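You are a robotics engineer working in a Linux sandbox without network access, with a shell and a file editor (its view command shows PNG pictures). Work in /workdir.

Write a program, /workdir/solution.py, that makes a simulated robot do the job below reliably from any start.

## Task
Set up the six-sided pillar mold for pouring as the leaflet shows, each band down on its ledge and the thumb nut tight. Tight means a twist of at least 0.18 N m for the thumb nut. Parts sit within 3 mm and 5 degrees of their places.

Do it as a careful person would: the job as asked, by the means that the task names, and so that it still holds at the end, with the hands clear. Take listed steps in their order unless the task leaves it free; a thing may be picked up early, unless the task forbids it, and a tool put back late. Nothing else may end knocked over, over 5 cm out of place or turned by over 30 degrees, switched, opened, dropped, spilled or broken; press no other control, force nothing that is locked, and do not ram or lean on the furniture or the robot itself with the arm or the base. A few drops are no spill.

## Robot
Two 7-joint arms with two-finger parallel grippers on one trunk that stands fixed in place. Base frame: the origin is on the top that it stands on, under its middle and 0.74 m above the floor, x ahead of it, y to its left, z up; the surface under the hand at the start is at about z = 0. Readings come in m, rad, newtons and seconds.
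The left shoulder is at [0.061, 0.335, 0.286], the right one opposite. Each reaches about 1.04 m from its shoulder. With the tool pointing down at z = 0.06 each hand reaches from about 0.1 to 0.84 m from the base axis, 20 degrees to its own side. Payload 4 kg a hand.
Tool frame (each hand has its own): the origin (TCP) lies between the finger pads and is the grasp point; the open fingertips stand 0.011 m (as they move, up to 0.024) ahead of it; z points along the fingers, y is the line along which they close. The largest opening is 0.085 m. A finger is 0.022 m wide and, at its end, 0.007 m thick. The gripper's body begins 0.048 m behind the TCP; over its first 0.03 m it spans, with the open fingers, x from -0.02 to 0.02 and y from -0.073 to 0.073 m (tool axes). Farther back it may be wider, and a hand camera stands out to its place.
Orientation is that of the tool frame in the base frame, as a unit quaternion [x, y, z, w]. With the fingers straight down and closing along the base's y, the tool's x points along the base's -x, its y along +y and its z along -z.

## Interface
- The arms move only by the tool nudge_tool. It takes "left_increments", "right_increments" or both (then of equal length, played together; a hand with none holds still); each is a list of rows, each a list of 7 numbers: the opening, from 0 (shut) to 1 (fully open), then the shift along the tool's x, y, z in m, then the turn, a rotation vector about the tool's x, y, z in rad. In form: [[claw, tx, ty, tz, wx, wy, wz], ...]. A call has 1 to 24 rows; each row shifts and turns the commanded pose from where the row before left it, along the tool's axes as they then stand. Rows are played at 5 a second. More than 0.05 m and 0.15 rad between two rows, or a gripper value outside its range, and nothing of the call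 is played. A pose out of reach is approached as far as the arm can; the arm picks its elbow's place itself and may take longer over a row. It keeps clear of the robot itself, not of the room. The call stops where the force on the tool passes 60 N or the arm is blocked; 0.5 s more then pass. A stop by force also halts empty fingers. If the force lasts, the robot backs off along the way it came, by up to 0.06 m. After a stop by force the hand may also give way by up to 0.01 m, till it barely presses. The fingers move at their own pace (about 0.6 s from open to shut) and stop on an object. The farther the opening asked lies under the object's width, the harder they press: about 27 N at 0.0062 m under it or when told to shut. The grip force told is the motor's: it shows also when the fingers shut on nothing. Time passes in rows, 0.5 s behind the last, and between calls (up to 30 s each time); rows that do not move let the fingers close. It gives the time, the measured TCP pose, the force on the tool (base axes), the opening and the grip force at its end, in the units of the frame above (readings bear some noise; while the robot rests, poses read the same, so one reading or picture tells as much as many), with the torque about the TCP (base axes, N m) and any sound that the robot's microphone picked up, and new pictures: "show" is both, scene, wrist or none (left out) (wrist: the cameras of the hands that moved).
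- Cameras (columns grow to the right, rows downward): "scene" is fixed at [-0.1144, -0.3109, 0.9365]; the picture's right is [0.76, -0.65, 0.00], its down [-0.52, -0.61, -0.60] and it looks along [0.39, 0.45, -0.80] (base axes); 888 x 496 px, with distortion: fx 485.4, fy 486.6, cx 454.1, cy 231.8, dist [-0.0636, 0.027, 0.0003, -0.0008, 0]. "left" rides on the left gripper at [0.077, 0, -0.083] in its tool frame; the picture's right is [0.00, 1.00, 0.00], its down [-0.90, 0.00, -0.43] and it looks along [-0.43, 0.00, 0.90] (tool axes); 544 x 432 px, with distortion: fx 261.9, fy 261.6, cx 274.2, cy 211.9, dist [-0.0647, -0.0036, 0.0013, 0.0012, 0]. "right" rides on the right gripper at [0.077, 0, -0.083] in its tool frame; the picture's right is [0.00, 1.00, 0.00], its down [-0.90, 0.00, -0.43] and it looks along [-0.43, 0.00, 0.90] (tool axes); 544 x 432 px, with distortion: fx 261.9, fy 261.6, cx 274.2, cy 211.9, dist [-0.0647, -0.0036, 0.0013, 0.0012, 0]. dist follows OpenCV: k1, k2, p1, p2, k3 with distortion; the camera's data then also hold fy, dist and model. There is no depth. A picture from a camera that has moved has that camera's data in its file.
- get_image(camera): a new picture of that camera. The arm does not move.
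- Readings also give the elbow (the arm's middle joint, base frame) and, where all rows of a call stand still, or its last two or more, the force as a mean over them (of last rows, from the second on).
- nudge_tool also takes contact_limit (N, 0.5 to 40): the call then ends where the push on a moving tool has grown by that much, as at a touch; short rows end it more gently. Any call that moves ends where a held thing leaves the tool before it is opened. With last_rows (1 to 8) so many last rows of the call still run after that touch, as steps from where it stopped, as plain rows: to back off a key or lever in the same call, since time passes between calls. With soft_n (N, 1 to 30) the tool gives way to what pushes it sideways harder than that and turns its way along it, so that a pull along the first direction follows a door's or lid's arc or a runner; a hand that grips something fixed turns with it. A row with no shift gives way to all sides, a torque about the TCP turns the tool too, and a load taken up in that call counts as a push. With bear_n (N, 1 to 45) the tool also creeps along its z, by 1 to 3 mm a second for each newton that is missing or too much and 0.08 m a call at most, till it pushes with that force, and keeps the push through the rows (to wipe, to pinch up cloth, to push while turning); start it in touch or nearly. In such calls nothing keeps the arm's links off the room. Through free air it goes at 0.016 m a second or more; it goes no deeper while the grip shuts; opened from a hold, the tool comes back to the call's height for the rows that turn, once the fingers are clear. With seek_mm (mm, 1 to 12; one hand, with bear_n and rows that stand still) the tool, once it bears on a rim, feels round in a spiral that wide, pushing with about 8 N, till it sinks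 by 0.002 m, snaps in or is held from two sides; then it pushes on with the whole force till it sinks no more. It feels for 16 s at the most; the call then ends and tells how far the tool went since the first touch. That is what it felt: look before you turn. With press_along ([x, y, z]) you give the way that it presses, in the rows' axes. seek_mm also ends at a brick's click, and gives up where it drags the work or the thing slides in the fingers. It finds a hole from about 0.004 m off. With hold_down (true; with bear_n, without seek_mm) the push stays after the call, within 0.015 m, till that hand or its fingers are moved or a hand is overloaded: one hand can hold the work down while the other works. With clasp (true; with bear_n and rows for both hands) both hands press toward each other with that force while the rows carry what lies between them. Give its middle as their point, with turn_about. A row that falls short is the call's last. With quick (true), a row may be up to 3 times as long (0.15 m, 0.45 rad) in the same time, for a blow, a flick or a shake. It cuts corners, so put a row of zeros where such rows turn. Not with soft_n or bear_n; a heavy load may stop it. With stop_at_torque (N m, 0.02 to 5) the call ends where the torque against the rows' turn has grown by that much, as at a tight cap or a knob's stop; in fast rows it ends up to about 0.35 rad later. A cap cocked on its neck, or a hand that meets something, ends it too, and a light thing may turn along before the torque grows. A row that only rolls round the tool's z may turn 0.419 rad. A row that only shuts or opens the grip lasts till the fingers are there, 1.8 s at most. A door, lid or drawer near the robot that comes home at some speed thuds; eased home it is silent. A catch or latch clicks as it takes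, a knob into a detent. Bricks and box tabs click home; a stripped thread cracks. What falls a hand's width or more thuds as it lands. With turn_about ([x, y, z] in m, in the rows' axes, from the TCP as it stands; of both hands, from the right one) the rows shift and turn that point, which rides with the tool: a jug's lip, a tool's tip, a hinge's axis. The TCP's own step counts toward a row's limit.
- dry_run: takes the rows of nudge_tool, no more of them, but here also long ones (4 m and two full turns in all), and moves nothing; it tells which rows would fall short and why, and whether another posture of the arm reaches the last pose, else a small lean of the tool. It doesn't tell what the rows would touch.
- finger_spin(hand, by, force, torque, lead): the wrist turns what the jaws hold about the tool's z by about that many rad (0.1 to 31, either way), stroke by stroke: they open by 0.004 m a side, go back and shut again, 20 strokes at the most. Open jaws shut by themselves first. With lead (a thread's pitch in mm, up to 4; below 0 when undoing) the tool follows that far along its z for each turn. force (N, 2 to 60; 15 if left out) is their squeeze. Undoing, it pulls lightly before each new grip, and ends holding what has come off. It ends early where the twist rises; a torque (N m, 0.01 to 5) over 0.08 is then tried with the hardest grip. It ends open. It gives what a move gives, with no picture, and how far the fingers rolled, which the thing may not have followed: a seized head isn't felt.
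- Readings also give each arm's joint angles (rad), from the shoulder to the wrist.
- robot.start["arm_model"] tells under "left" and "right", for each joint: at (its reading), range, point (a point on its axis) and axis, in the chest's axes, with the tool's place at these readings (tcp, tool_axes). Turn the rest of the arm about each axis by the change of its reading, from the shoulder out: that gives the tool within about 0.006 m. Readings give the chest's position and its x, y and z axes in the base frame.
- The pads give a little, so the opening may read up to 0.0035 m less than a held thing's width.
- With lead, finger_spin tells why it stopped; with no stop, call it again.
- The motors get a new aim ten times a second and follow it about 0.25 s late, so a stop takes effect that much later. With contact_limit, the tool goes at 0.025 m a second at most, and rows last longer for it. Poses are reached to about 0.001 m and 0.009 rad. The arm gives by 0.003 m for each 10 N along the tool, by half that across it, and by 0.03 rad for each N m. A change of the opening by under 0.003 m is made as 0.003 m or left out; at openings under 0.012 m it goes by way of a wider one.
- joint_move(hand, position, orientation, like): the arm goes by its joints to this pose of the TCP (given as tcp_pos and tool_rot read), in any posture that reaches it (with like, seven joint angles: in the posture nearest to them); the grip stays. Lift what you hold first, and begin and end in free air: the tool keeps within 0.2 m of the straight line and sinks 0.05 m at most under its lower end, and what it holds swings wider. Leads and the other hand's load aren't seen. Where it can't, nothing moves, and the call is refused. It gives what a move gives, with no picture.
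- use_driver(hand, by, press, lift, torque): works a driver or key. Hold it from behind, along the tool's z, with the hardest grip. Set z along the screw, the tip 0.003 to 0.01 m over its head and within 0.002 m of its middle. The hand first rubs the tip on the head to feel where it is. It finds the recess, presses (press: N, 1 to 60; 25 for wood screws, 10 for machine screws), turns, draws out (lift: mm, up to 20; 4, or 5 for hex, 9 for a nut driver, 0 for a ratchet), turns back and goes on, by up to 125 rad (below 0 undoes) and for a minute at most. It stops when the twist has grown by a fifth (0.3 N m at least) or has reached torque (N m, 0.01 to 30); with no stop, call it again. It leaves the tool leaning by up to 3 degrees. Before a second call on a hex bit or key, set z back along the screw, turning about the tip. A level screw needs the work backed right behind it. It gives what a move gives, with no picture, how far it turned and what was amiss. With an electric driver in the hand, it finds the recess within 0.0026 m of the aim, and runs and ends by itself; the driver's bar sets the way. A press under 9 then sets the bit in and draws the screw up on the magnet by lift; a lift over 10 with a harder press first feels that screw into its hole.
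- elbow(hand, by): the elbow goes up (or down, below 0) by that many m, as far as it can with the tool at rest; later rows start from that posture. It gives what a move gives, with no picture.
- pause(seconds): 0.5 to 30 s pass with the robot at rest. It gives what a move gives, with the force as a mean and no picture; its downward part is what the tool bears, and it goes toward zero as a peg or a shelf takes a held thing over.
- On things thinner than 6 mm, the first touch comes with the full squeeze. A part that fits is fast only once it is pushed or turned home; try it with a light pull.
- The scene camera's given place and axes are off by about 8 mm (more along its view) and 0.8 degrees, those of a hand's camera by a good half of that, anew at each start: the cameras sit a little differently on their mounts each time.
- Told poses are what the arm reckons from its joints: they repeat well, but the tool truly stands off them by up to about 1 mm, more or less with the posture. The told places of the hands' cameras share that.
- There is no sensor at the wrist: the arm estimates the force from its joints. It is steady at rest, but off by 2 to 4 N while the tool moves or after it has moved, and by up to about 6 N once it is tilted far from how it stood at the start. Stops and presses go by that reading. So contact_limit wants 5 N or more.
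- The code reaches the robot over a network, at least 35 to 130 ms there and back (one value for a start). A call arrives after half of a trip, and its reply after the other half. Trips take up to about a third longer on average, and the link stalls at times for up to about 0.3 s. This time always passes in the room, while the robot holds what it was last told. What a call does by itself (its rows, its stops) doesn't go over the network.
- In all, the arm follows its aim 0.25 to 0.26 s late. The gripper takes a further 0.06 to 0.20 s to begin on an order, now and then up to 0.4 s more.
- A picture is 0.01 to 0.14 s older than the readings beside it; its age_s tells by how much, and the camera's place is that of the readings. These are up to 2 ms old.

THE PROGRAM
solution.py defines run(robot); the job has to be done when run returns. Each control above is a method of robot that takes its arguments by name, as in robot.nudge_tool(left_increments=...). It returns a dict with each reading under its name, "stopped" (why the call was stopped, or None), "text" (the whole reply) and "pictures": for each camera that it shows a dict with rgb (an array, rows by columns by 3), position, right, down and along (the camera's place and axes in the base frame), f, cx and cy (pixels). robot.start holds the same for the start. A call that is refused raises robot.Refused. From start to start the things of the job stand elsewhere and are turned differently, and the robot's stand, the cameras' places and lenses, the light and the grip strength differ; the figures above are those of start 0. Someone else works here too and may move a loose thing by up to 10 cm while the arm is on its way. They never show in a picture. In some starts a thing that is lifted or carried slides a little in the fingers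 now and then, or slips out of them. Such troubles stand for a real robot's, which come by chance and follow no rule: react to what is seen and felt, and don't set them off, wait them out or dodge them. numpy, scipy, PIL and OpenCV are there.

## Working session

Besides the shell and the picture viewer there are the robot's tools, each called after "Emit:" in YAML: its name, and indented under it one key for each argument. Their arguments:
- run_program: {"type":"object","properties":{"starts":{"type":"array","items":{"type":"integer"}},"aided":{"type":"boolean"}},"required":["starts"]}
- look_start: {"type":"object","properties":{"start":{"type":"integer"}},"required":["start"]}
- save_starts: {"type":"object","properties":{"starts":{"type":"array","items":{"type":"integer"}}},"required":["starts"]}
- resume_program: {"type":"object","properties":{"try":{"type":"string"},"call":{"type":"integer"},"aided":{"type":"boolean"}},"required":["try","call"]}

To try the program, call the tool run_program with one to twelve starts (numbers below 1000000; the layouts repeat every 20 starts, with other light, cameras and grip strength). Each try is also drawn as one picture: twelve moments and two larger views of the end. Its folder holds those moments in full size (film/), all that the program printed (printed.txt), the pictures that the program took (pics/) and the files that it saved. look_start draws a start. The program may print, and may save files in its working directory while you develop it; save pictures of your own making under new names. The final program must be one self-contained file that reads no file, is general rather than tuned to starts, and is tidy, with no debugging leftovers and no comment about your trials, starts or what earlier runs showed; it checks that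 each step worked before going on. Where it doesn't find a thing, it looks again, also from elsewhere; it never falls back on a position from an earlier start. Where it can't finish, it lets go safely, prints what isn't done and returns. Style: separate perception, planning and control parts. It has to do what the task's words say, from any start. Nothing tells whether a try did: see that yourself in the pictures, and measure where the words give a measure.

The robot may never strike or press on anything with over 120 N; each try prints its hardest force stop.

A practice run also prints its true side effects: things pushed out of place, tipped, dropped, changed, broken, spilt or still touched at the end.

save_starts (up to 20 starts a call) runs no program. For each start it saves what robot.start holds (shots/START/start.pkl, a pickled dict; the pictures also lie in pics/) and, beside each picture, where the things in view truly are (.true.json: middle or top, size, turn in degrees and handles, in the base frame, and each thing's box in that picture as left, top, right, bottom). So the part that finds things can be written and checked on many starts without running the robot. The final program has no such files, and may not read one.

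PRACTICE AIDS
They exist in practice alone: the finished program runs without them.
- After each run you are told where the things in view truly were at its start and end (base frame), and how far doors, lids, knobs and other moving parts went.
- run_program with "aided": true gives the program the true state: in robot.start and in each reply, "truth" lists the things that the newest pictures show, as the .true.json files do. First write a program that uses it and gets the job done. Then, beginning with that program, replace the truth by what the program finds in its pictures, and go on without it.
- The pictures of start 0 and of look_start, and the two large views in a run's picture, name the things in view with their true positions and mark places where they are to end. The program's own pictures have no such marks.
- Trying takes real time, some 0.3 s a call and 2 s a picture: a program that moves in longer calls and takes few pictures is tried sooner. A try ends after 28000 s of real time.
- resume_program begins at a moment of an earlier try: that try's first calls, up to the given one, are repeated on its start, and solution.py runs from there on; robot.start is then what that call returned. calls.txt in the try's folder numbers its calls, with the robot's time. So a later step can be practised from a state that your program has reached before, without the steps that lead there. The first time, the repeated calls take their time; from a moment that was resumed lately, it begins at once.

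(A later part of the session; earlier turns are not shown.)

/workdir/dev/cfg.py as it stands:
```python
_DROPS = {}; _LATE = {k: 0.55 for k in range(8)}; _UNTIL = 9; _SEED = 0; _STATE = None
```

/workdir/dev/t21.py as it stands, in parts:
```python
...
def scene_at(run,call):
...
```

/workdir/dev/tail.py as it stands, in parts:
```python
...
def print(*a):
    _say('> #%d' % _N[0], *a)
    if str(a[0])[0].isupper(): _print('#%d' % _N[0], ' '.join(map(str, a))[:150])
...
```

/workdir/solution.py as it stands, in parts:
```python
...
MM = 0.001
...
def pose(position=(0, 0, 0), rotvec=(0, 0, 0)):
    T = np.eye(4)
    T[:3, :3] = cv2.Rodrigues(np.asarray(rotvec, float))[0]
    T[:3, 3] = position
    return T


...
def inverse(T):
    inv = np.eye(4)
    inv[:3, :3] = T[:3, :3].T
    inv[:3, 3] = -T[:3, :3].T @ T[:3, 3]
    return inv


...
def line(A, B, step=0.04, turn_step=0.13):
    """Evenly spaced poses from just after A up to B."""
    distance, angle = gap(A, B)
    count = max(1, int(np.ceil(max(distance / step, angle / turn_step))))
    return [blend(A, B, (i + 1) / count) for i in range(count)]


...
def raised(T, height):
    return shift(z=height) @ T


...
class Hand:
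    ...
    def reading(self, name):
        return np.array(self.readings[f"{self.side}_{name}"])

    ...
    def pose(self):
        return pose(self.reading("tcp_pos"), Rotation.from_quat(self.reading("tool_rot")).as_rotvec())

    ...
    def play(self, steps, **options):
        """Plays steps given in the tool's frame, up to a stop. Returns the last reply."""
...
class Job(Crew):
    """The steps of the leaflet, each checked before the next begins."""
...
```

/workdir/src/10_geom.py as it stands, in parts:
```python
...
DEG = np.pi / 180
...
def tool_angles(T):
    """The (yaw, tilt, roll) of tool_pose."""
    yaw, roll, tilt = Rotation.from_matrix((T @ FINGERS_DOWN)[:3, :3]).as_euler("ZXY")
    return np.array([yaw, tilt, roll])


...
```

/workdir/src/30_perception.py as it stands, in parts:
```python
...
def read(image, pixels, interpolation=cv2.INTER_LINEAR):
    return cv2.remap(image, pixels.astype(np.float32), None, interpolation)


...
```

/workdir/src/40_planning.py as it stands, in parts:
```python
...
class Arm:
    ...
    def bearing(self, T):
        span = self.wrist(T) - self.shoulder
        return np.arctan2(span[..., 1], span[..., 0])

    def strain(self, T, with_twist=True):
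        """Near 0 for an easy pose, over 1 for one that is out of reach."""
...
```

View /workdir/runs/051_start237/film.png

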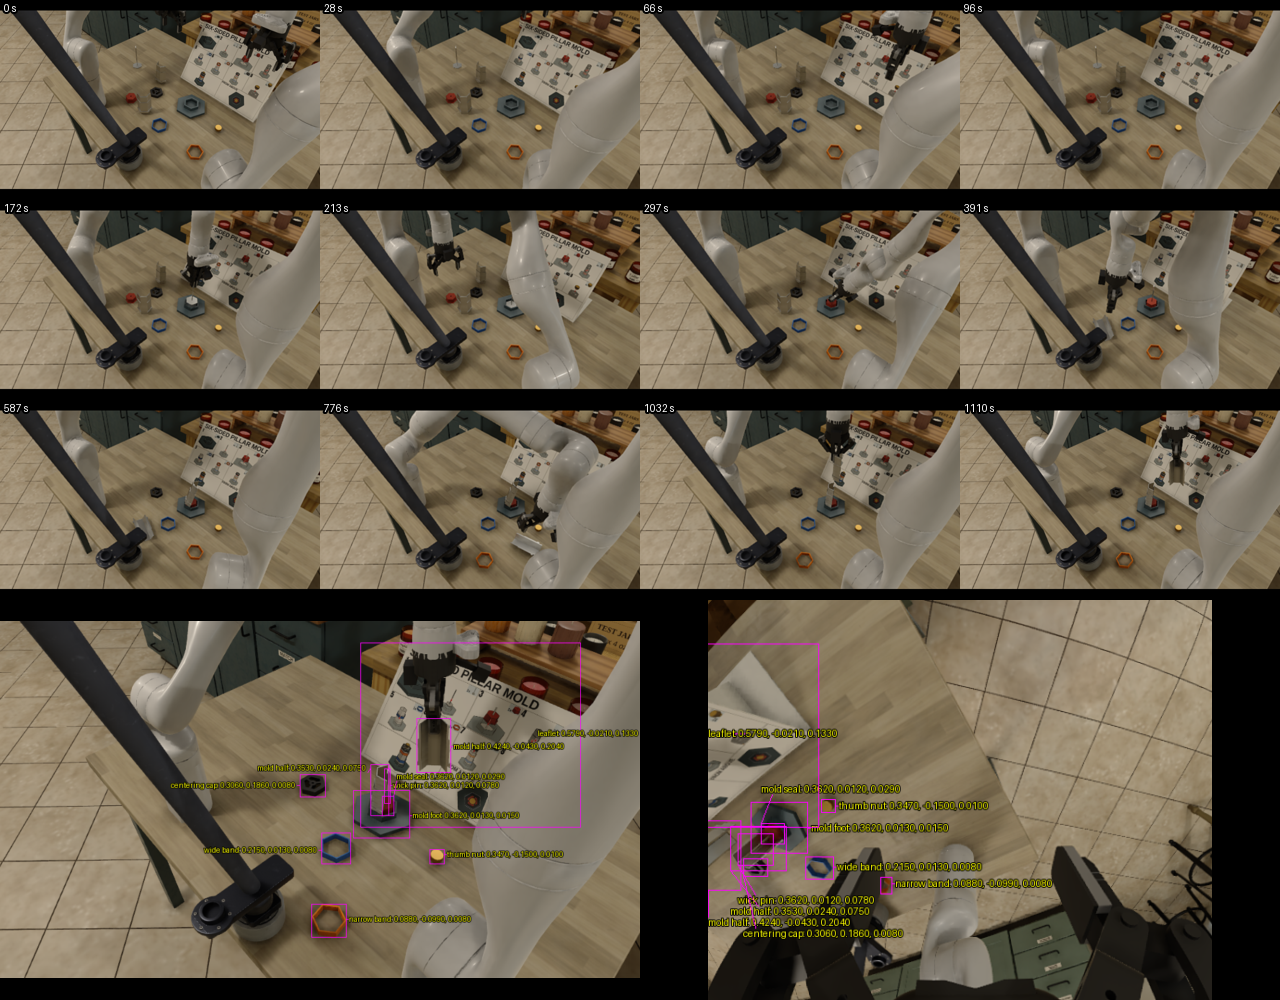

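```bash
cd /workdir; export OMP_NUM_THREADS=1; cat > /tmp/p.py <<'E'
import sys; a=sys.argv; sys.argv=a[:1]
exec(open('/workdir/dev/t21.py').read())
S=pickle.load(open(glob.glob('/workdir/runs/051_start237/shots.pkl')[0],'rb'))
sc,pl,s,_=scene_at('051_start237',398); arm=pl.arms[0]
print(arm.model['range'], arm.shoulder)
for s in S:
    if s['call']>=368: T=s['tcp']; print(s['call'],s['hand'],T[:3,3],tool_angles(T)/DEG,'bearing',round(arm.bearing(T)/DEG),'strain',arm.strain(T).round(2),s['tag'][-40:])
E
python /tmp/p.py; ls runs/051_start237/pics | tail -4; cat runs/051_start237/pics/$(ls runs/051_start237/pics | grep json | tail -1) | head -c 900; cat dev/resume.py
```

```text
[[-3.05433, 3.05433], [-2.19911, 2.19911], [-3.05433, 3.05433], [0.03491, 2.53073], [-3.05433, 3.05433], [-2.04204, 2.04204], [-3.05433, 3.05433]] [0.06  0.335 0.286]
369 right [0.396 0.275 0.224] [ 60.941 -14.679   0.028] bearing -23 strain 0.66 look_closely look_at look_from look
371 right [0.416 0.26  0.224] [-65.049  11.304   0.007] bearing -19 strain 0.62 look_closely look_at look_from look
374 right [0.374 0.284 0.224] [-172.753   11.264    0.139] bearing -13 strain 1.12 look_closely look_at look_from look
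380 left [0.421 0.322 0.177] [-30.018  -0.     -0.   ] bearing -2 strain 0.46 next_move take hover_over look
383 left [0.422 0.321 0.149] [-30.018  -0.     -0.   ] bearing -2 strain 0.41 _b next_move take look
395 left [0.422 0.321 0.148] [-30.018   0.502   0.103] bearing -3 strain 0.41 next_move take check_load look
398 left [0.343 0.033 0.269] [38.175  0.616 -0.029] bearing -46 strain 0.64 _a aim check_load look
404 left [0.346 0.035 0.205] [38.427  0.503  0.297] bearing -46 strain 0.57 _a aim check_load look
412 left [0.347 0.031 0.274] [38.282  0.579  0.08 ] bearing -46 strain 0.65 _a aim check_load look
418 left [0.348 0.032 0.196] [38.647  0.838 -0.313] bearing -46 strain 0.58 _a aim check_load look
426 left [0.347 0.032 0.274] [38.176  0.366 -0.358] bearing -46 strain 0.64 _a aim check_load look
430 left [0.346 0.032 0.219] [38.537  0.038 -0.108] bearing -47 strain 0.57 _a aim check_load look
438 left [0.347 0.032 0.274] [38.645  0.184 -0.178] bearing -46 strain 0.65 _a aim check_load look
442 left [0.347 0.034 0.199] [38.175  0.616 -0.029] bearing -46 strain 0.57 _a aim check_load look
486_left.json
486_left.png
490_left.json
490_left.png
{"position": [0.4084, 0.0811, 0.2817], "right": [0.6175, -0.7865, -0.0007], "down": [-0.7058, -0.5546, 0.4409], "along": [-0.3471, -0.2716, -0.8976], "f": 261.9, "cx": 274.2, "cy": 211.9, "fy": 261.6, "dist": [-0.0647, -0.0036, 0.0013, 0.0012, 0], "model": "radial", "age_s": 0.02}# RUN call placed|lost|none until : writes cfg.py with the state at a shot
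import pickle,glob,sys
S=pickle.load(open(glob.glob(f'/workdir/runs/{sys.argv[1]}*/shots.pkl')[0],'rb')); c=int(sys.argv[2]); s=min(S,key=lambda s:abs(s['call']-c))
st=dict(mounts={k:T.tolist() for k,T in S[-1]['mounts'].items()},things=[(n,T.tolist()) for n,T,h in s['scene'] if not h],hand=s['hand'],what=sys.argv[3])
print(s['call'],s['tag'],[n for n,_ in st['things']])
open('/workdir/dev/cfg.py','w').write(f'_DROPS = {{}}; _UNTIL = {sys.argv[4]}; _SEED = 0\n_STATE = {st!r}\n')
```

```bash
cd /workdir; cat src/*.py > solution.py; cat >> solution.py <<'E'
def run(robot):
    np.set_printoptions(precision=4, suppress=True, linewidth=200)
    job = Job(robot); h = [x for x in job.hands.values() if x.side == 'left'][0]; h.asked = 0.0
    print(h.joints, h.pose[:3, 3], h.reading('elbow'), h.reading('force'))
    goal = raised(h.pose, -0.035)
    for i in range(4):
        r = h.play([inverse(A) @ B for A, B in zip([h.pose] + line(h.pose, goal, 0.025, 0.1), line(h.pose, goal, 0.025, 0.1))])
        print(r['text'][:420].replace('\n', ' | ')); print('   ', h.joints, (h.pose[:3, 3] - goal[:3, 3]) / MM, h.reading('elbow'), h.reading('force'))
E
```

```text
(no output)
```

Emit:
resume_program:
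  try: "051_start237"
  call: 404

```text
start 237: the program ran to its end; ended at 972 s after 4 calls; force stops 0; side effects: hm half2 is still touched; picture: runs/052_start237/film.png
truly, at the start (base frame, m): mold foot middle [0.362, 0.013, 0.015], turned -22.0 degrees; wick pin middle [0.377, 0.42, 0.064], turned 175.0 degrees; mold seal middle [0.193, 0.236, 0.012], turned 74.0 degrees; mold half middle [0.376, 0.237, 0.055], turned 87.0 degrees; mold half middle [0.188, 0.132, 0.055], turned 137.0 degrees; wide band middle [0.183, 0.032, 0.008], turned -81.0 degrees; narrow band middle [0.195, -0.154, 0.008], turned -48.0 degrees; centering cap middle [0.306, 0.186, 0.008], turned -3.0 degrees; thumb nut middle [0.347, -0.15, 0.01], turned 81.0 degrees; leaflet middle [0.579, -0.021, 0.133], turned -88.0 degrees
truly, at the end (base frame, m): mold foot middle [0.362, 0.013, 0.015], turned -22.0 degrees; wick pin middle [0.363, 0.012, 0.078], turned 98.0 degrees; mold seal middle [0.363, 0.013, 0.029], turned 98.0 degrees; mold half middle [0.362, 0.021, 0.08], turned 39.0 degrees; mold half middle [0.352, 0.031, 0.109], turned 38.0 degrees; wide band middle [0.215, 0.013, 0.008], turned -72.0 degrees; narrow band middle [0.088, -0.099, 0.008], turned 69.0 degrees; centering cap middle [0.306, 0.186, 0.008], turned -3.0 degrees; thumb nut middle [0.347, -0.15, 0.01], turned 81.0 degrees; leaflet middle [0.579, -0.021, 0.133], turned -88.0 degrees
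[ 3.058 -0.853  1.62   1.799  0.862  1.384 -2.299] [0.3466 0.0349 0.2046] [0.373  0.3441 0.5669] [0.8 0.7 0.2]
time_s: 969.8 | left_tcp_pos: [0.3474, 0.0346, 0.196] | left_tool_rot: [0.944, 0.329, -0.003, 0.001] | left_force: [-0.5, 1.0, 0.6] | left_torque: [0.14, 0.03, -0.09] | left_opening: 0.0027 | left_finger_force: 35.9 | left_joint angles: [3.06, -0.86, 1.632, 1.819, 0.878, 1.361, -2.307] | left_elbow: [0.3752, 0.3438, 0.565] | left hand out of reach, approached as far as the arm can: row 1 (row 1: joint 1 at its end (1 is at the shoulde
    [ 3.06  -0.86   1.632  1.819  0.878  1.361 -2.307] [ 0.8 -0.3 26.4] [0.3752 0.3438 0.565 ] [-0.5  1.   0.6]
time_s: 970.7 | left_tcp_pos: [0.3472, 0.036, 0.1825] | left_tool_rot: [0.945, 0.328, -0.004, 0.002] | left_force: [1.1, 0.9, -0.4] | left_torque: [0.15, 0.3, 0.05] | left_opening: 0.0027 | left_finger_force: 36.1 | left_joint angles: [3.06, -0.888, 1.637, 1.845, 0.911, 1.342, -2.332] | left_elbow: [0.3818, 0.3442, 0.5559] | left hand out of reach, approached as far as the arm can: row 2 (row 2: joint 1 at its end (1 is at the shoulde
    [ 3.06  -0.888  1.637  1.845  0.911  1.342 -2.332] [ 0.6  1.1 12.9] [0.3818 0.3442 0.5559] [ 1.1  0.9 -0.4]
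time_s: 971.5 | left_tcp_pos: [0.3485, 0.0359, 0.1793] | left_tool_rot: [0.943, 0.331, -0.008, 0.002] | left_force: [-0.2, -0.3, 0.4] | left_torque: [0.1, 0.57, -0.09] | left_opening: 0.0027 | left_finger_force: 36.3 | left_joint angles: [3.06, -0.895, 1.644, 1.845, 0.913, 1.335, -2.335] | left_elbow: [0.384, 0.3441, 0.5542] | left hand out of reach, approached as far as the arm can: row 1 (row 1: joint 1 at its end (1 is at the shoul
    [ 3.06  -0.895  1.644  1.845  0.913  1.335 -2.335] [1.9 1.  9.7] [0.384  0.3441 0.5542] [-0.2 -0.3  0.4]
time_s: 972.4 | left_tcp_pos: [0.3487, 0.0351, 0.1775] | left_tool_rot: [0.943, 0.332, -0.008, 0.002] | left_force: [-1.1, 0.2, 2.1] | left_torque: [0.04, 0.48, -0.18] | left_opening: 0.0027 | left_finger_force: 36.2 | left_joint angles: [3.063, -0.908, 1.637, 1.845, 0.923, 1.342, -2.344] | left_elbow: [0.388, 0.344, 0.5499] | left hand out of reach, approached as far as the arm can: row 1 (row 1: joint 1 at its end (1 is at the shoul
    [ 3.063 -0.908  1.637  1.845  0.923  1.342 -2.344] [2.1 0.2 7.9] [0.388  0.344  0.5499] [-1.1  0.2  2.1]
```

```bash
cd /workdir; sed -n '/#176/,/#305/p' runs/051_start237/log.txt | cut -c1-200 | head -70
```

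```text
   #176 nudge_tool stopped: stopped in row 3 (right hand): the held thing left the tool; the commanded pose is now the measured one [-0.6  1.6  1.3]
> #176 Setback: the right hand was stopped: stopped in row 3 (right hand): the held thing left the tool; the commanded pose is now the measured one.
> #178 Setback: the mold half is not in the hand.
   #179 grip 0.0125 -> 0.0128 F 0.0
   #183 track foot True [361.9  12.6] -21.4 agr 0.63
   #183 found in mold mold half None
   #193 found mold half 4  [(array([0.121, 0.062, 0.013]), 93)]
   #199 found mold half 3  [(array([0.121, 0.062, 0.013]), 93)]
   #199 found wide band 4  [(array([0.215, 0.012, 0.008]), 0)]
   #205 found wide band 3  [(array([0.215, 0.013, 0.009]), 0)]
   #205 grasp ('left', 'mold half', array([0.   , 0.022, 0.101]), True, 0.004, array([-93.,   0.,  -0.]), array([0.368, 0.237, 0.118]))
   #208 track mold half True [390.2 235.9] 87.2 agr 0.53
   #209 grip 0.0270 -> 0.0272 F 0.0
   #211 track mold half True [390.1 235.7] 87.3 agr 0.54
   #211 track mold half True [390.2 235.8] 87.3 agr 0.55
   #216 feel left [ 0.1 -0.1 -0.4] F [ 2.1 -0.4  3.2]
   #217 grip 0.0000 -> 0.0027 F 36.2
   #219 load mold half True agr 0.54 open 0.0027 drift [0. 0. 0.] [0. 0. 0.]
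   #221 load mold half True agr 0.49 open 0.0027 drift [-0.2 -0.3  1.4] [ 0.3 -0.4  0.2]
   #221 track foot True [361.5  13.1] -21.6 agr 0.65
   #222 SOUND heard: thud
   #222 grip 0.0150 -> 0.0148 F 0.1
   #223 grip 0.0000 -> 0.0000 F 32.6
> #223 Test drop late mold half 1 [0.349 0.027 0.21 ]
   #225 feel left [ 0.5 -1.5 -0.1] F [1.1 0.7 2.4]
> #226 Setback: the mold half is not in the hand.
   #227 grip 0.0125 -> 0.0128 F 0.1
   #232 track foot True [360.9  12.3] -21.4 agr 0.52
   #232 found in mold mold half None
   #241 found mold half 4  [(array([0.551, 0.225, 0.045]), 90)]
   #249 found mold half 3  []
   #249 grasp ('right', 'mold half', array([-0.021,  0.008,  0.101]), False, 0.004, array([ 70., -16.,  30.]), array([0.13 , 0.004, 0.031]))
   #253 track mold half True [141.3 112.4] 158.5 agr 0.58
   #254 grip 0.0270 -> 0.0275 F 0.1
   #256 track mold half True [141.9 112.3] 158.3 agr 0.52
   #256 track mold half True [141.7 112.4] 158.3 agr 0.56
   #261 feel left [ 0.7 -0.8  0.6] F [-1.9  1.7  1.1]
   #264 grip 0.0000 -> 0.0032 F 36.2
   #266 load mold half True agr 0.58 open 0.0027 drift [0. 0. 0.] [0. 0. 0.]
   #271 load mold half True agr 0.40 open 0.0027 drift [ 0.2  0.  -0.5] [-0.6 -0.6 -0.2]
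   #276 feel left [0.1 0.5 3.4] F [-1.8  0.9  0.5]
   #277 grip 0.0136 -> 0.0139 F 0.0
   #278 set down [ 0.283 -0.257  0.055] 0 [-90.  76.  -0.]
   #284 found mold half 3  [(array([ 0.283, -0.255,  0.055]), 0)]
   #284 grasp ('left', 'mold half', array([0.   , 0.022, 0.101]), True, 0.004, array([-150.,   -0.,    0.]), array([ 0.279, -0.248,  0.118]))
   #289 track mold half True [ 290.2 -268.1] 29.9 agr 0.58
   #290 grip 0.0270 -> 0.0264 F 0.0
   #292 track mold half True [ 290.5 -267.7] 29.9 agr 0.61
   #292 track mold half True [ 290.4 -267.9] 29.9 agr 0.61
   #297 feel left [ 0.9  0.4 -0.1] F [-0.1  0.1  1.2]
   #302 grip 0.0000 -> 0.0027 F 36.3
   #304 load mold half True agr 0.63 open 0.0027 drift [0. 0. 0.] [0. 0. 0.]
   #305 nudge_tool stopped: stopped in row 4 (left hand): the held thing left the tool; the commanded pose is now the measured one [1.4 0.3 0.7]
```

```bash
cd /workdir; sed -n '/#171/,/#440/p' runs/051_start236/log.txt | grep -v -E "grip |track foot" | cut -c1-180 | head -100; echo; sed -n '/#511/,$p' runs/051_start236/log.txt | grep -v -E "grip |track " | cut -c1-180 | head -70
```

```text
> #171 Test drop late mold half 2 [ 0.34  -0.012  0.103]
   #175 feel left [-0.2  0.6  1.8] F [-0.3  0.   2.6]
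   #176 feel left [ 0.1 -0.   2.6] F [-1.9 -2.2 10. ]
   #177 feel left [-0.1 -0.2 17.3] F [ 0.5 -0.1 -1.4]
   #179 feel left [ 0.5  0.5 -0.2] F [-0.2  0.9  0.3]
> #180 Setback: the mold half is not in the hand.
   #186 found in mold mold half (array([ 0.341, -0.009,  0.076]), 0)
> #190 mold half: [-0.2 -0.   0.7] mm [ 0.1  0.  -0. ]
   #190 grasp ('left', 'mold half', array([0.   , 0.022, 0.101]), True, 0.004, array([-92.,   0.,   0.]), array([0.365, 0.337, 0.118]))
   #195 track mold half True [342.2 337.9] -91.9 agr 0.63
   #198 track mold half True [342.2 337.6] -91.9 agr 0.66
   #198 track mold half True [342.2 337.7] -92.0 agr 0.67
   #203 feel left [-0.4  0.1  0.4] F [-0.1 -0.8  0.2]
   #210 load mold half True agr 0.67 open 0.0027 drift [0. 0. 0.] [0. 0. 0.]
   #212 load mold half True agr 0.62 open 0.0027 drift [ 0.7  0.4 -0.6] [-0.2  0.2 -0.3]
   #213 SOUND heard: thud
> #214 Test drop late mold half 1 [0.358 0.019 0.212]
   #219 feel left [ 0.2  0.3 -0.5] F [-0.2 -1.9  2.3]
> #220 Setback: the mold half is not in the hand.
   #227 found in mold mold half (array([0.352, 0.013, 0.079]), 6)
   #227 grasp ('left', 'mold half', array([0.   , 0.003, 0.095]), False, 0.004, array([-119.,    0.,    1.]), array([0.344, 0.   , 0.131]))
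   #230 track mold half True [350.3  10.7] -27.4 agr 0.44
   #230 track centering cap False [ 277.7 -194.3] 9.1 agr 0.00
   #233 track mold half True [351.1  10.7] -28.6 agr 0.46
   #233 track mold half True [351.   10.7] -29.0 agr 0.48
   #238 feel left [-0.4 -0.1 -0.7] F [-0.2 -0.5  0.4]
   #245 load mold half True agr 0.36 open 0.0560 drift [0. 0. 0.] [0. 0. 0.]
   #247 load mold half True agr 0.36 open 0.0560 drift [ 0.3 -0.4 -0.2] [ 0.3  0.  -0.1]
   #252 feel left [-0.2 -0.3 10.1] F [-0.2 -1.  -1.7]
> #252 Setback: the mold half met something above the table.
   #256 load mold half True agr 0.37 open 0.0560 drift [-0.  -0.5 -0.3] [ 0.3 -0.2 -0.1]
   #261 feel left [ 0.8 -0.8  9.6] F [ 0.4  0.4 -1.5]
> #261 Setback: the mold half met something above the table.
   #265 load mold half True agr 0.37 open 0.0555 drift [ 0.1 -0.6 -0.1] [ 0.4 -0.1  0.1]
   #267 feel left [0.6 0.2 9.3] F [-1.1 -0.5 -1.6]
> #267 Setback: the mold half met something above the table.
   #270 load mold half True agr 0.38 open 0.0555 drift [-0.  -0.8  0.1] [ 0.5 -0.   0.1]
   #272 feel left [0.9 0.2 9.2] F [ 0.4  0.2 -2.1]
> #272 Setback: the mold half met something above the table.
   #276 load mold half True agr 0.39 open 0.0555 drift [-0.4 -0.8  0.1] [ 0.4 -0.3  0.2]
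   #282 feel left [ 0.2 -0.5  8. ] F [-0.1  0.1 -2.7]
   #284 set down [0.277 0.173 0.055] 0 [30. -5. -1.]
   #290 found mold half 3  [(array([0.279, 0.173, 0.056]), 0)]
> #294 Setback: a half has come out of the mold.
   #298 found in mold mold half None
   #306 found mold half 4  [(array([0.303, 0.188, 0.055]), 0), (array([0.547, 0.129, 0.04 ]), 80)]
   #312 found mold half 3  [(array([0.304, 0.187, 0.056]), 0)]
   #312 grasp ('right', 'mold half', array([0.   , 0.022, 0.101]), True, 0.004, array([120.,   0.,  -0.]), array([0.272, 0.169, 0.119]))
   #316 track mold half True [291.8 180.1] 120.3 agr 0.67
   #319 track mold half True [291.9 180.1] 120.5 agr 0.69
   #319 track mold half True [291.9 180.1] 120.4 agr 0.70
   #324 feel left [ 0.3 -0.1 -0.5] F [ 0.1 -0.2  1.2]
   #331 load mold half True agr 0.65 open 0.0027 drift [0. 0. 0.] [0. 0. 0.]
> #331 Setback: the right hand has no free way.
   #334 load mold half True agr 0.70 open 0.0027 drift [-0.   0.1  0.3] [-0.1  0.1 -0. ]
   #335 feel left [-0.1 -0.1 -0.4] F [ 1.  -0.9  1. ]
   #336 load mold half True agr 0.68 open 0.0027 drift [0.1 0.2 0.3] [-0.1  0.1  0. ]
   #341 feel left [-0.7 -0.6 -0.3] F [1.8 0.2 1.3]
   #342 feel left [ 0.2 -0.6 -0.8] F [-0.4  0.5  0.1]
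   #343 feel left [0.4 0.8 3.5] F [-2.3 -2.   7.8]
> #349 mold half: [ 0.5 -0.2  0.5] mm [ 0.  -0.2  0. ]
   #349 grasp ('right', 'mold half', array([0.   , 0.022, 0.101]), True, 0.004, array([121.,   0.,  -0.]), array([0.31 , 0.191, 0.119]))
   #352 track mold half True [292.4 180.1] -59.5 agr 0.67
   #355 track mold half True [292.4 180.2] -59.2 agr 0.68
   #355 track mold half True [292.4 180.2] -59.4 agr 0.70
   #360 feel left [-0.1 -0.6 -0.2] F [-0.9  0.4  2.1]
   #367 load mold half True agr 0.73 open 0.0027 drift [0. 0. 0.] [0. 0. 0.]
   #369 load mold half True agr 0.65 open 0.0027 drift [ 0.2  0.1 -0.1] [-0.   0.   0.1]
   #371 feel left [-1.2 -0.2  0.5] F [ 0.4 -0.9  0.4]
   #372 load mold half True agr 0.66 open 0.0027 drift [ 0.2  0.  -0.7] [ 0.  -0.1 -0.1]
   #377 feel left [-0.   0.  -1.2] F [0.4 0.8 0.4]
   #378 feel left [0.2 0.5 0.2] F [ 0.9 -0.8  0.2]
   #379 feel left [ 0.5 -0.6  3.8] F [-0.5  0.6  9.6]
> #385 mold half: [-0.2  0.6  0.6] mm [0.3 0.  0.1]
   #385 grasp ('left', 'wide band', array([0.   , 0.   , 0.009]), True, 0.004, array([-91.,   0.,   0.]), array([ 0.174, -0.144,  0.023]))
   #390 track wide band True [ 175.5 -143.1] 29.1 agr 0.83
   #390 track thumb nut False [ 307.7 -341.4] -15.2 agr 0.00
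   #393 track wide band True [ 175.2 -142.9] 29.3 agr 0.85
   #393 track wide band True [ 175.2 -142.9] 29.2 agr 0.87
   #398 feel left [ 0.4 -0.3 -0.3] F [-0.5  0.9  0.5]
   #402 load wide band True agr 0.81 open 0.0592 drift [0. 0. 0.] [0. 0. 0.]
   #404 load wide band True agr 0.81 open 0.0592 drift [ 0.1 -0.  -0.2] [ 0.1  0.3 -0. ]
   #406 feel left [-0.6 -1.  -0. ] F [-0.4 -0.2  1. ]
   #407 load wide band True agr 0.80 open 0.0592 drift [ 0.1 -0.  -0.1] [ 0.   0.4 -0. ]
   #412 feel left [-0.2  0.2  0.2] F [-0.2  1.6  0.6]
> #418 wide band: [-0.1 -0.1  0.4] mm [-0.1 -0.2 -0.4]
   #418 grasp ('left', 'narrow band', array([0.   , 0.   , 0.009]), True, 0.004, array([-14.,   0.,   0.]), array([ 0.136, -0.023,  0.024]))
   #420 track narrow band True [137.4 -22.4] 45.9 agr 0.82
   #420 track centering cap False [ 277.7 -194.3] 9.1 agr 0.00
   #423 track narrow band True [136.9 -22.4] 45.8 agr 0.85
   #423 track narrow band True [136.9 -22.4] 45.8 agr 0.86
   #428 feel left [ 0.2  0.5 -0.3] F [-0.6 -0.6  0.4]
   #435 load narrow band True agr 0.78 open 0.0552 drift [0. 0. 0.] [0. 0. 0.]
   #437 load narrow band True agr 0.76 open 0.0552 drift [ 0.2 -0.  -0.3] [0.  0.5 0.1]
> #439 Test drop late narrow band 1 [0.349 0.003 0.163]
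   #442 feel left [ 0.2 -0.4  5.5] F [-0.4  0.3  1.1]
> #443 Setback: the narrow band is not in the hand.
> #449 narrow band: [0.5 0.5 0.9] mm [ 0.3  0.  -0. ]
   #449 found in mold narrow band (array([0.349, 0.004, 0.105]), 0)
> #453 narrow band: [0.4 0.5 0.8] mm [ 0.4 -0.  -0.2]

> #511 Test drop late thumb nut 2 [0.348 0.004 0.16 ]
   #516 SOUND heard: thud
   #516 feel left [ 0.3 -1.8 -0.2] F [ 1.6 -1.   1.7]
   #517 finger_spin stopped: the jaws are shut, and hold nothing [ 1.4 -1.4  1.8]
   #522 twist -0.09
   #525 twist 0.00
   #528 twist 0.00
   #531 twist 0.03
   #534 twist 0.04
   #537 twist 0.00
   #540 twist -0.04
   #543 twist 0.00
> #543 Twist on the nut: 0.04 N m.
> #549 Setback: the thumb nut does not show on the mold.
   #553 found in mold thumb nut None
   #562 found thumb nut 4  [(array([0.367, 0.044, 0.021]), 8)]
   #569 found thumb nut 3  [(array([0.364, 0.043, 0.026]), 41)]
   #569 grasp None
> #569 Setback: the thumb nut is out of the hands' reach.
   #574 found in mold thumb nut None
   #584 found thumb nut 4  [(array([0.367, 0.046, 0.023]), 0)]
   #591 found thumb nut 3  [(array([0.367, 0.044, 0.025]), 24)]
   #591 grasp ('right', 'thumb nut', array([0.   , 0.   , 0.013]), False, 0.001, array([ 76.,  12., -12.]), array([0.366, 0.057, 0.046]))
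   #593 grasp ('right', 'thumb nut', array([0.   , 0.   , 0.013]), False, 0.001, array([ 64.,  12., -12.]), array([0.365, 0.05 , 0.048]))
   #595 grasp ('right', 'thumb nut', array([0.   , 0.   , 0.013]), False, 0.001, array([82., 12., -0.]), array([0.369, 0.055, 0.043]))
   #605 feel left [-0.6  0.7  1.7] F [2.2 0.  2.7]
   #612 load thumb nut True agr 0.62 open 0.0284 drift [0. 0. 0.] [0. 0. 0.]
> #612 Setback: the right hand has no free way.
   #616 load thumb nut True agr 0.63 open 0.0284 drift [-0.5  0.1 -0.1] [-0.1 -1.9 -0.2]
   #620 feel left [-0.6  0.6  7.7] F [-2.5 -0.4  1.2]
   #622 set down [ 0.32 -0.18  0.01] 0 [ 90. -32.  -1.]
   #629 found thumb nut 3  [(array([ 0.31, -0.19,  0.01]), 180)]
   #629 grasp ('left', 'thumb nut', array([0.   , 0.   , 0.013]), True, 0.004, array([-39., -46.,  -0.]), array([ 0.301, -0.183,  0.027]))
   #642 feel left [-0.6  0.1 -0.7] F [0.  0.  0.7]
   #649 load thumb nut True agr 0.57 open 0.0276 drift [0. 0. 0.] [0. 0. 0.]
   #652 load thumb nut True agr 0.51 open 0.0276 drift [-0.3 -0.   0.2] [-0.1  0.7 -0.4]
   #657 feel left [ 0.  -1.4  2.3] F [ 0.2 -0.8  1. ]
   #659 set down [ 0.32 -0.18  0.01] 180 [-60. -43.   0.]
   #666 found thumb nut 3  [(array([ 0.32 , -0.182,  0.01 ]), 180)]
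   #666 grasp ('left', 'thumb nut', array([0.   , 0.   , 0.013]), True, 0.004, array([-36., -46.,   0.]), array([ 0.311, -0.175,  0.027]))
   #677 feel left [-0.  -0.  -0.9] F [-1.   0.3 -0.7]
   #682 load thumb nut True agr 0.55 open 0.0281 drift [0. 0. 0.] [0. 0. 0.]
   #684 load thumb nut True agr 0.51 open 0.0281 drift [-0.1 -0.  -0. ] [-0.2  0.6 -0.4]
   #689 feel left [-0.1 -0.1  2.4] F [0.7 1.  4.7]
   #691 set down [ 0.32 -0.18  0.01] 180 [-60. -43.   0.]
   #698 found thumb nut 3  [(array([ 0.32 , -0.181,  0.01 ]), 180)]
   #698 grasp ('left', 'thumb nut', array([0.   , 0.   , 0.013]), True, 0.004, array([-62., -46.,   0.]), array([ 0.315, -0.171,  0.027]))
   #708 feel left [-1.1  0.1  0.6] F [-0.6 -1.1 -1.5]
   #715 load thumb nut True agr 0.51 open 0.0281 drift [0. 0. 0.] [0. 0. 0.]
   #718 load thumb nut True agr 0.55 open 0.0281 drift [-0.3  0.1 -0.4] [-0.1  0.6 -0.5]
   #720 feel left [0.2 0.  2.2] F [0.2 0.2 6.6]
   #722 set down [0.29  0.18  0.014] 90 [ 37.  46. -23.]
   #728 found thumb nut 3  [(array([0.304, 0.18 , 0.012]), 51)]
   #728 grasp ('right', 'thumb nut', array([0.   , 0.   , 0.013]), True, 0.004, array([ 49., -46.,  -6.]), array([0.294, 0.17 , 0.028]))
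   #743 feel left [-0.2  0.3 -0.7] F [-3.4  1.4  3.7]
   #750 load thumb nut True agr 0.60 open 0.0276 drift [0. 0. 0.] [0. 0. 0.]
   #752 load thumb nut True agr 0.68 open 0.0276 drift [ 0.4  0.1 -0.4] [0.  0.  0.3]
   #757 feel left [0.2 0.  0.5] F [ 0.5 -0.5  1.8]
   #758 load thumb nut True agr 0.69 open 0.0276 drift [ 0.4  0.1 -0.4] [0.1 0.1 0.4]
   #763 feel left [ 1.  -0.8  2.8] F [ 0.7 -2.1  8.2]
   #766 finger_spin stopped: the twist at the wrist rose to the torque asked for [0.3 0.7 2.2]
   #771 twist 0.16
   #774 twist 0.25
> #774 Twist on the nut: 0.25 N m.
> #780 thumb nut: [0.5 0.3 0.9] mm [-0.3 -0.   1.7]
> #781 The mold is set up.
peak MB 271 cpu 273.307487
```

```bash
cd /workdir; ls; cat mk.sh; wc -l src/*.py; cat dev/cfg.py
```

```text
dev
mk.sh
pics
runs
shots
solution.py
src
src_v1
start0
tab.py
view
#!/bin/sh
cd /workdir; cat src/*.py > solution.py; [ "$1" = final ] || cat dev/cfg.py dev/tail.py >> solution.py; python -m pyflakes solution.py 2>/dev/null; python -c "import ast;ast.parse(open('solution.py').read())"; wc -l solution.py
    19 src/00_head.py
   249 src/10_geom.py
   254 src/20_models.py
   372 src/30_perception.py
   306 src/35_scene.py
   480 src/40_planning.py
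   652 src/50_control.py
  2332 total
_DROPS = {}; _LATE = {k: 0.55 for k in range(8)}; _UNTIL = 9; _SEED = 0; _STATE = None
```

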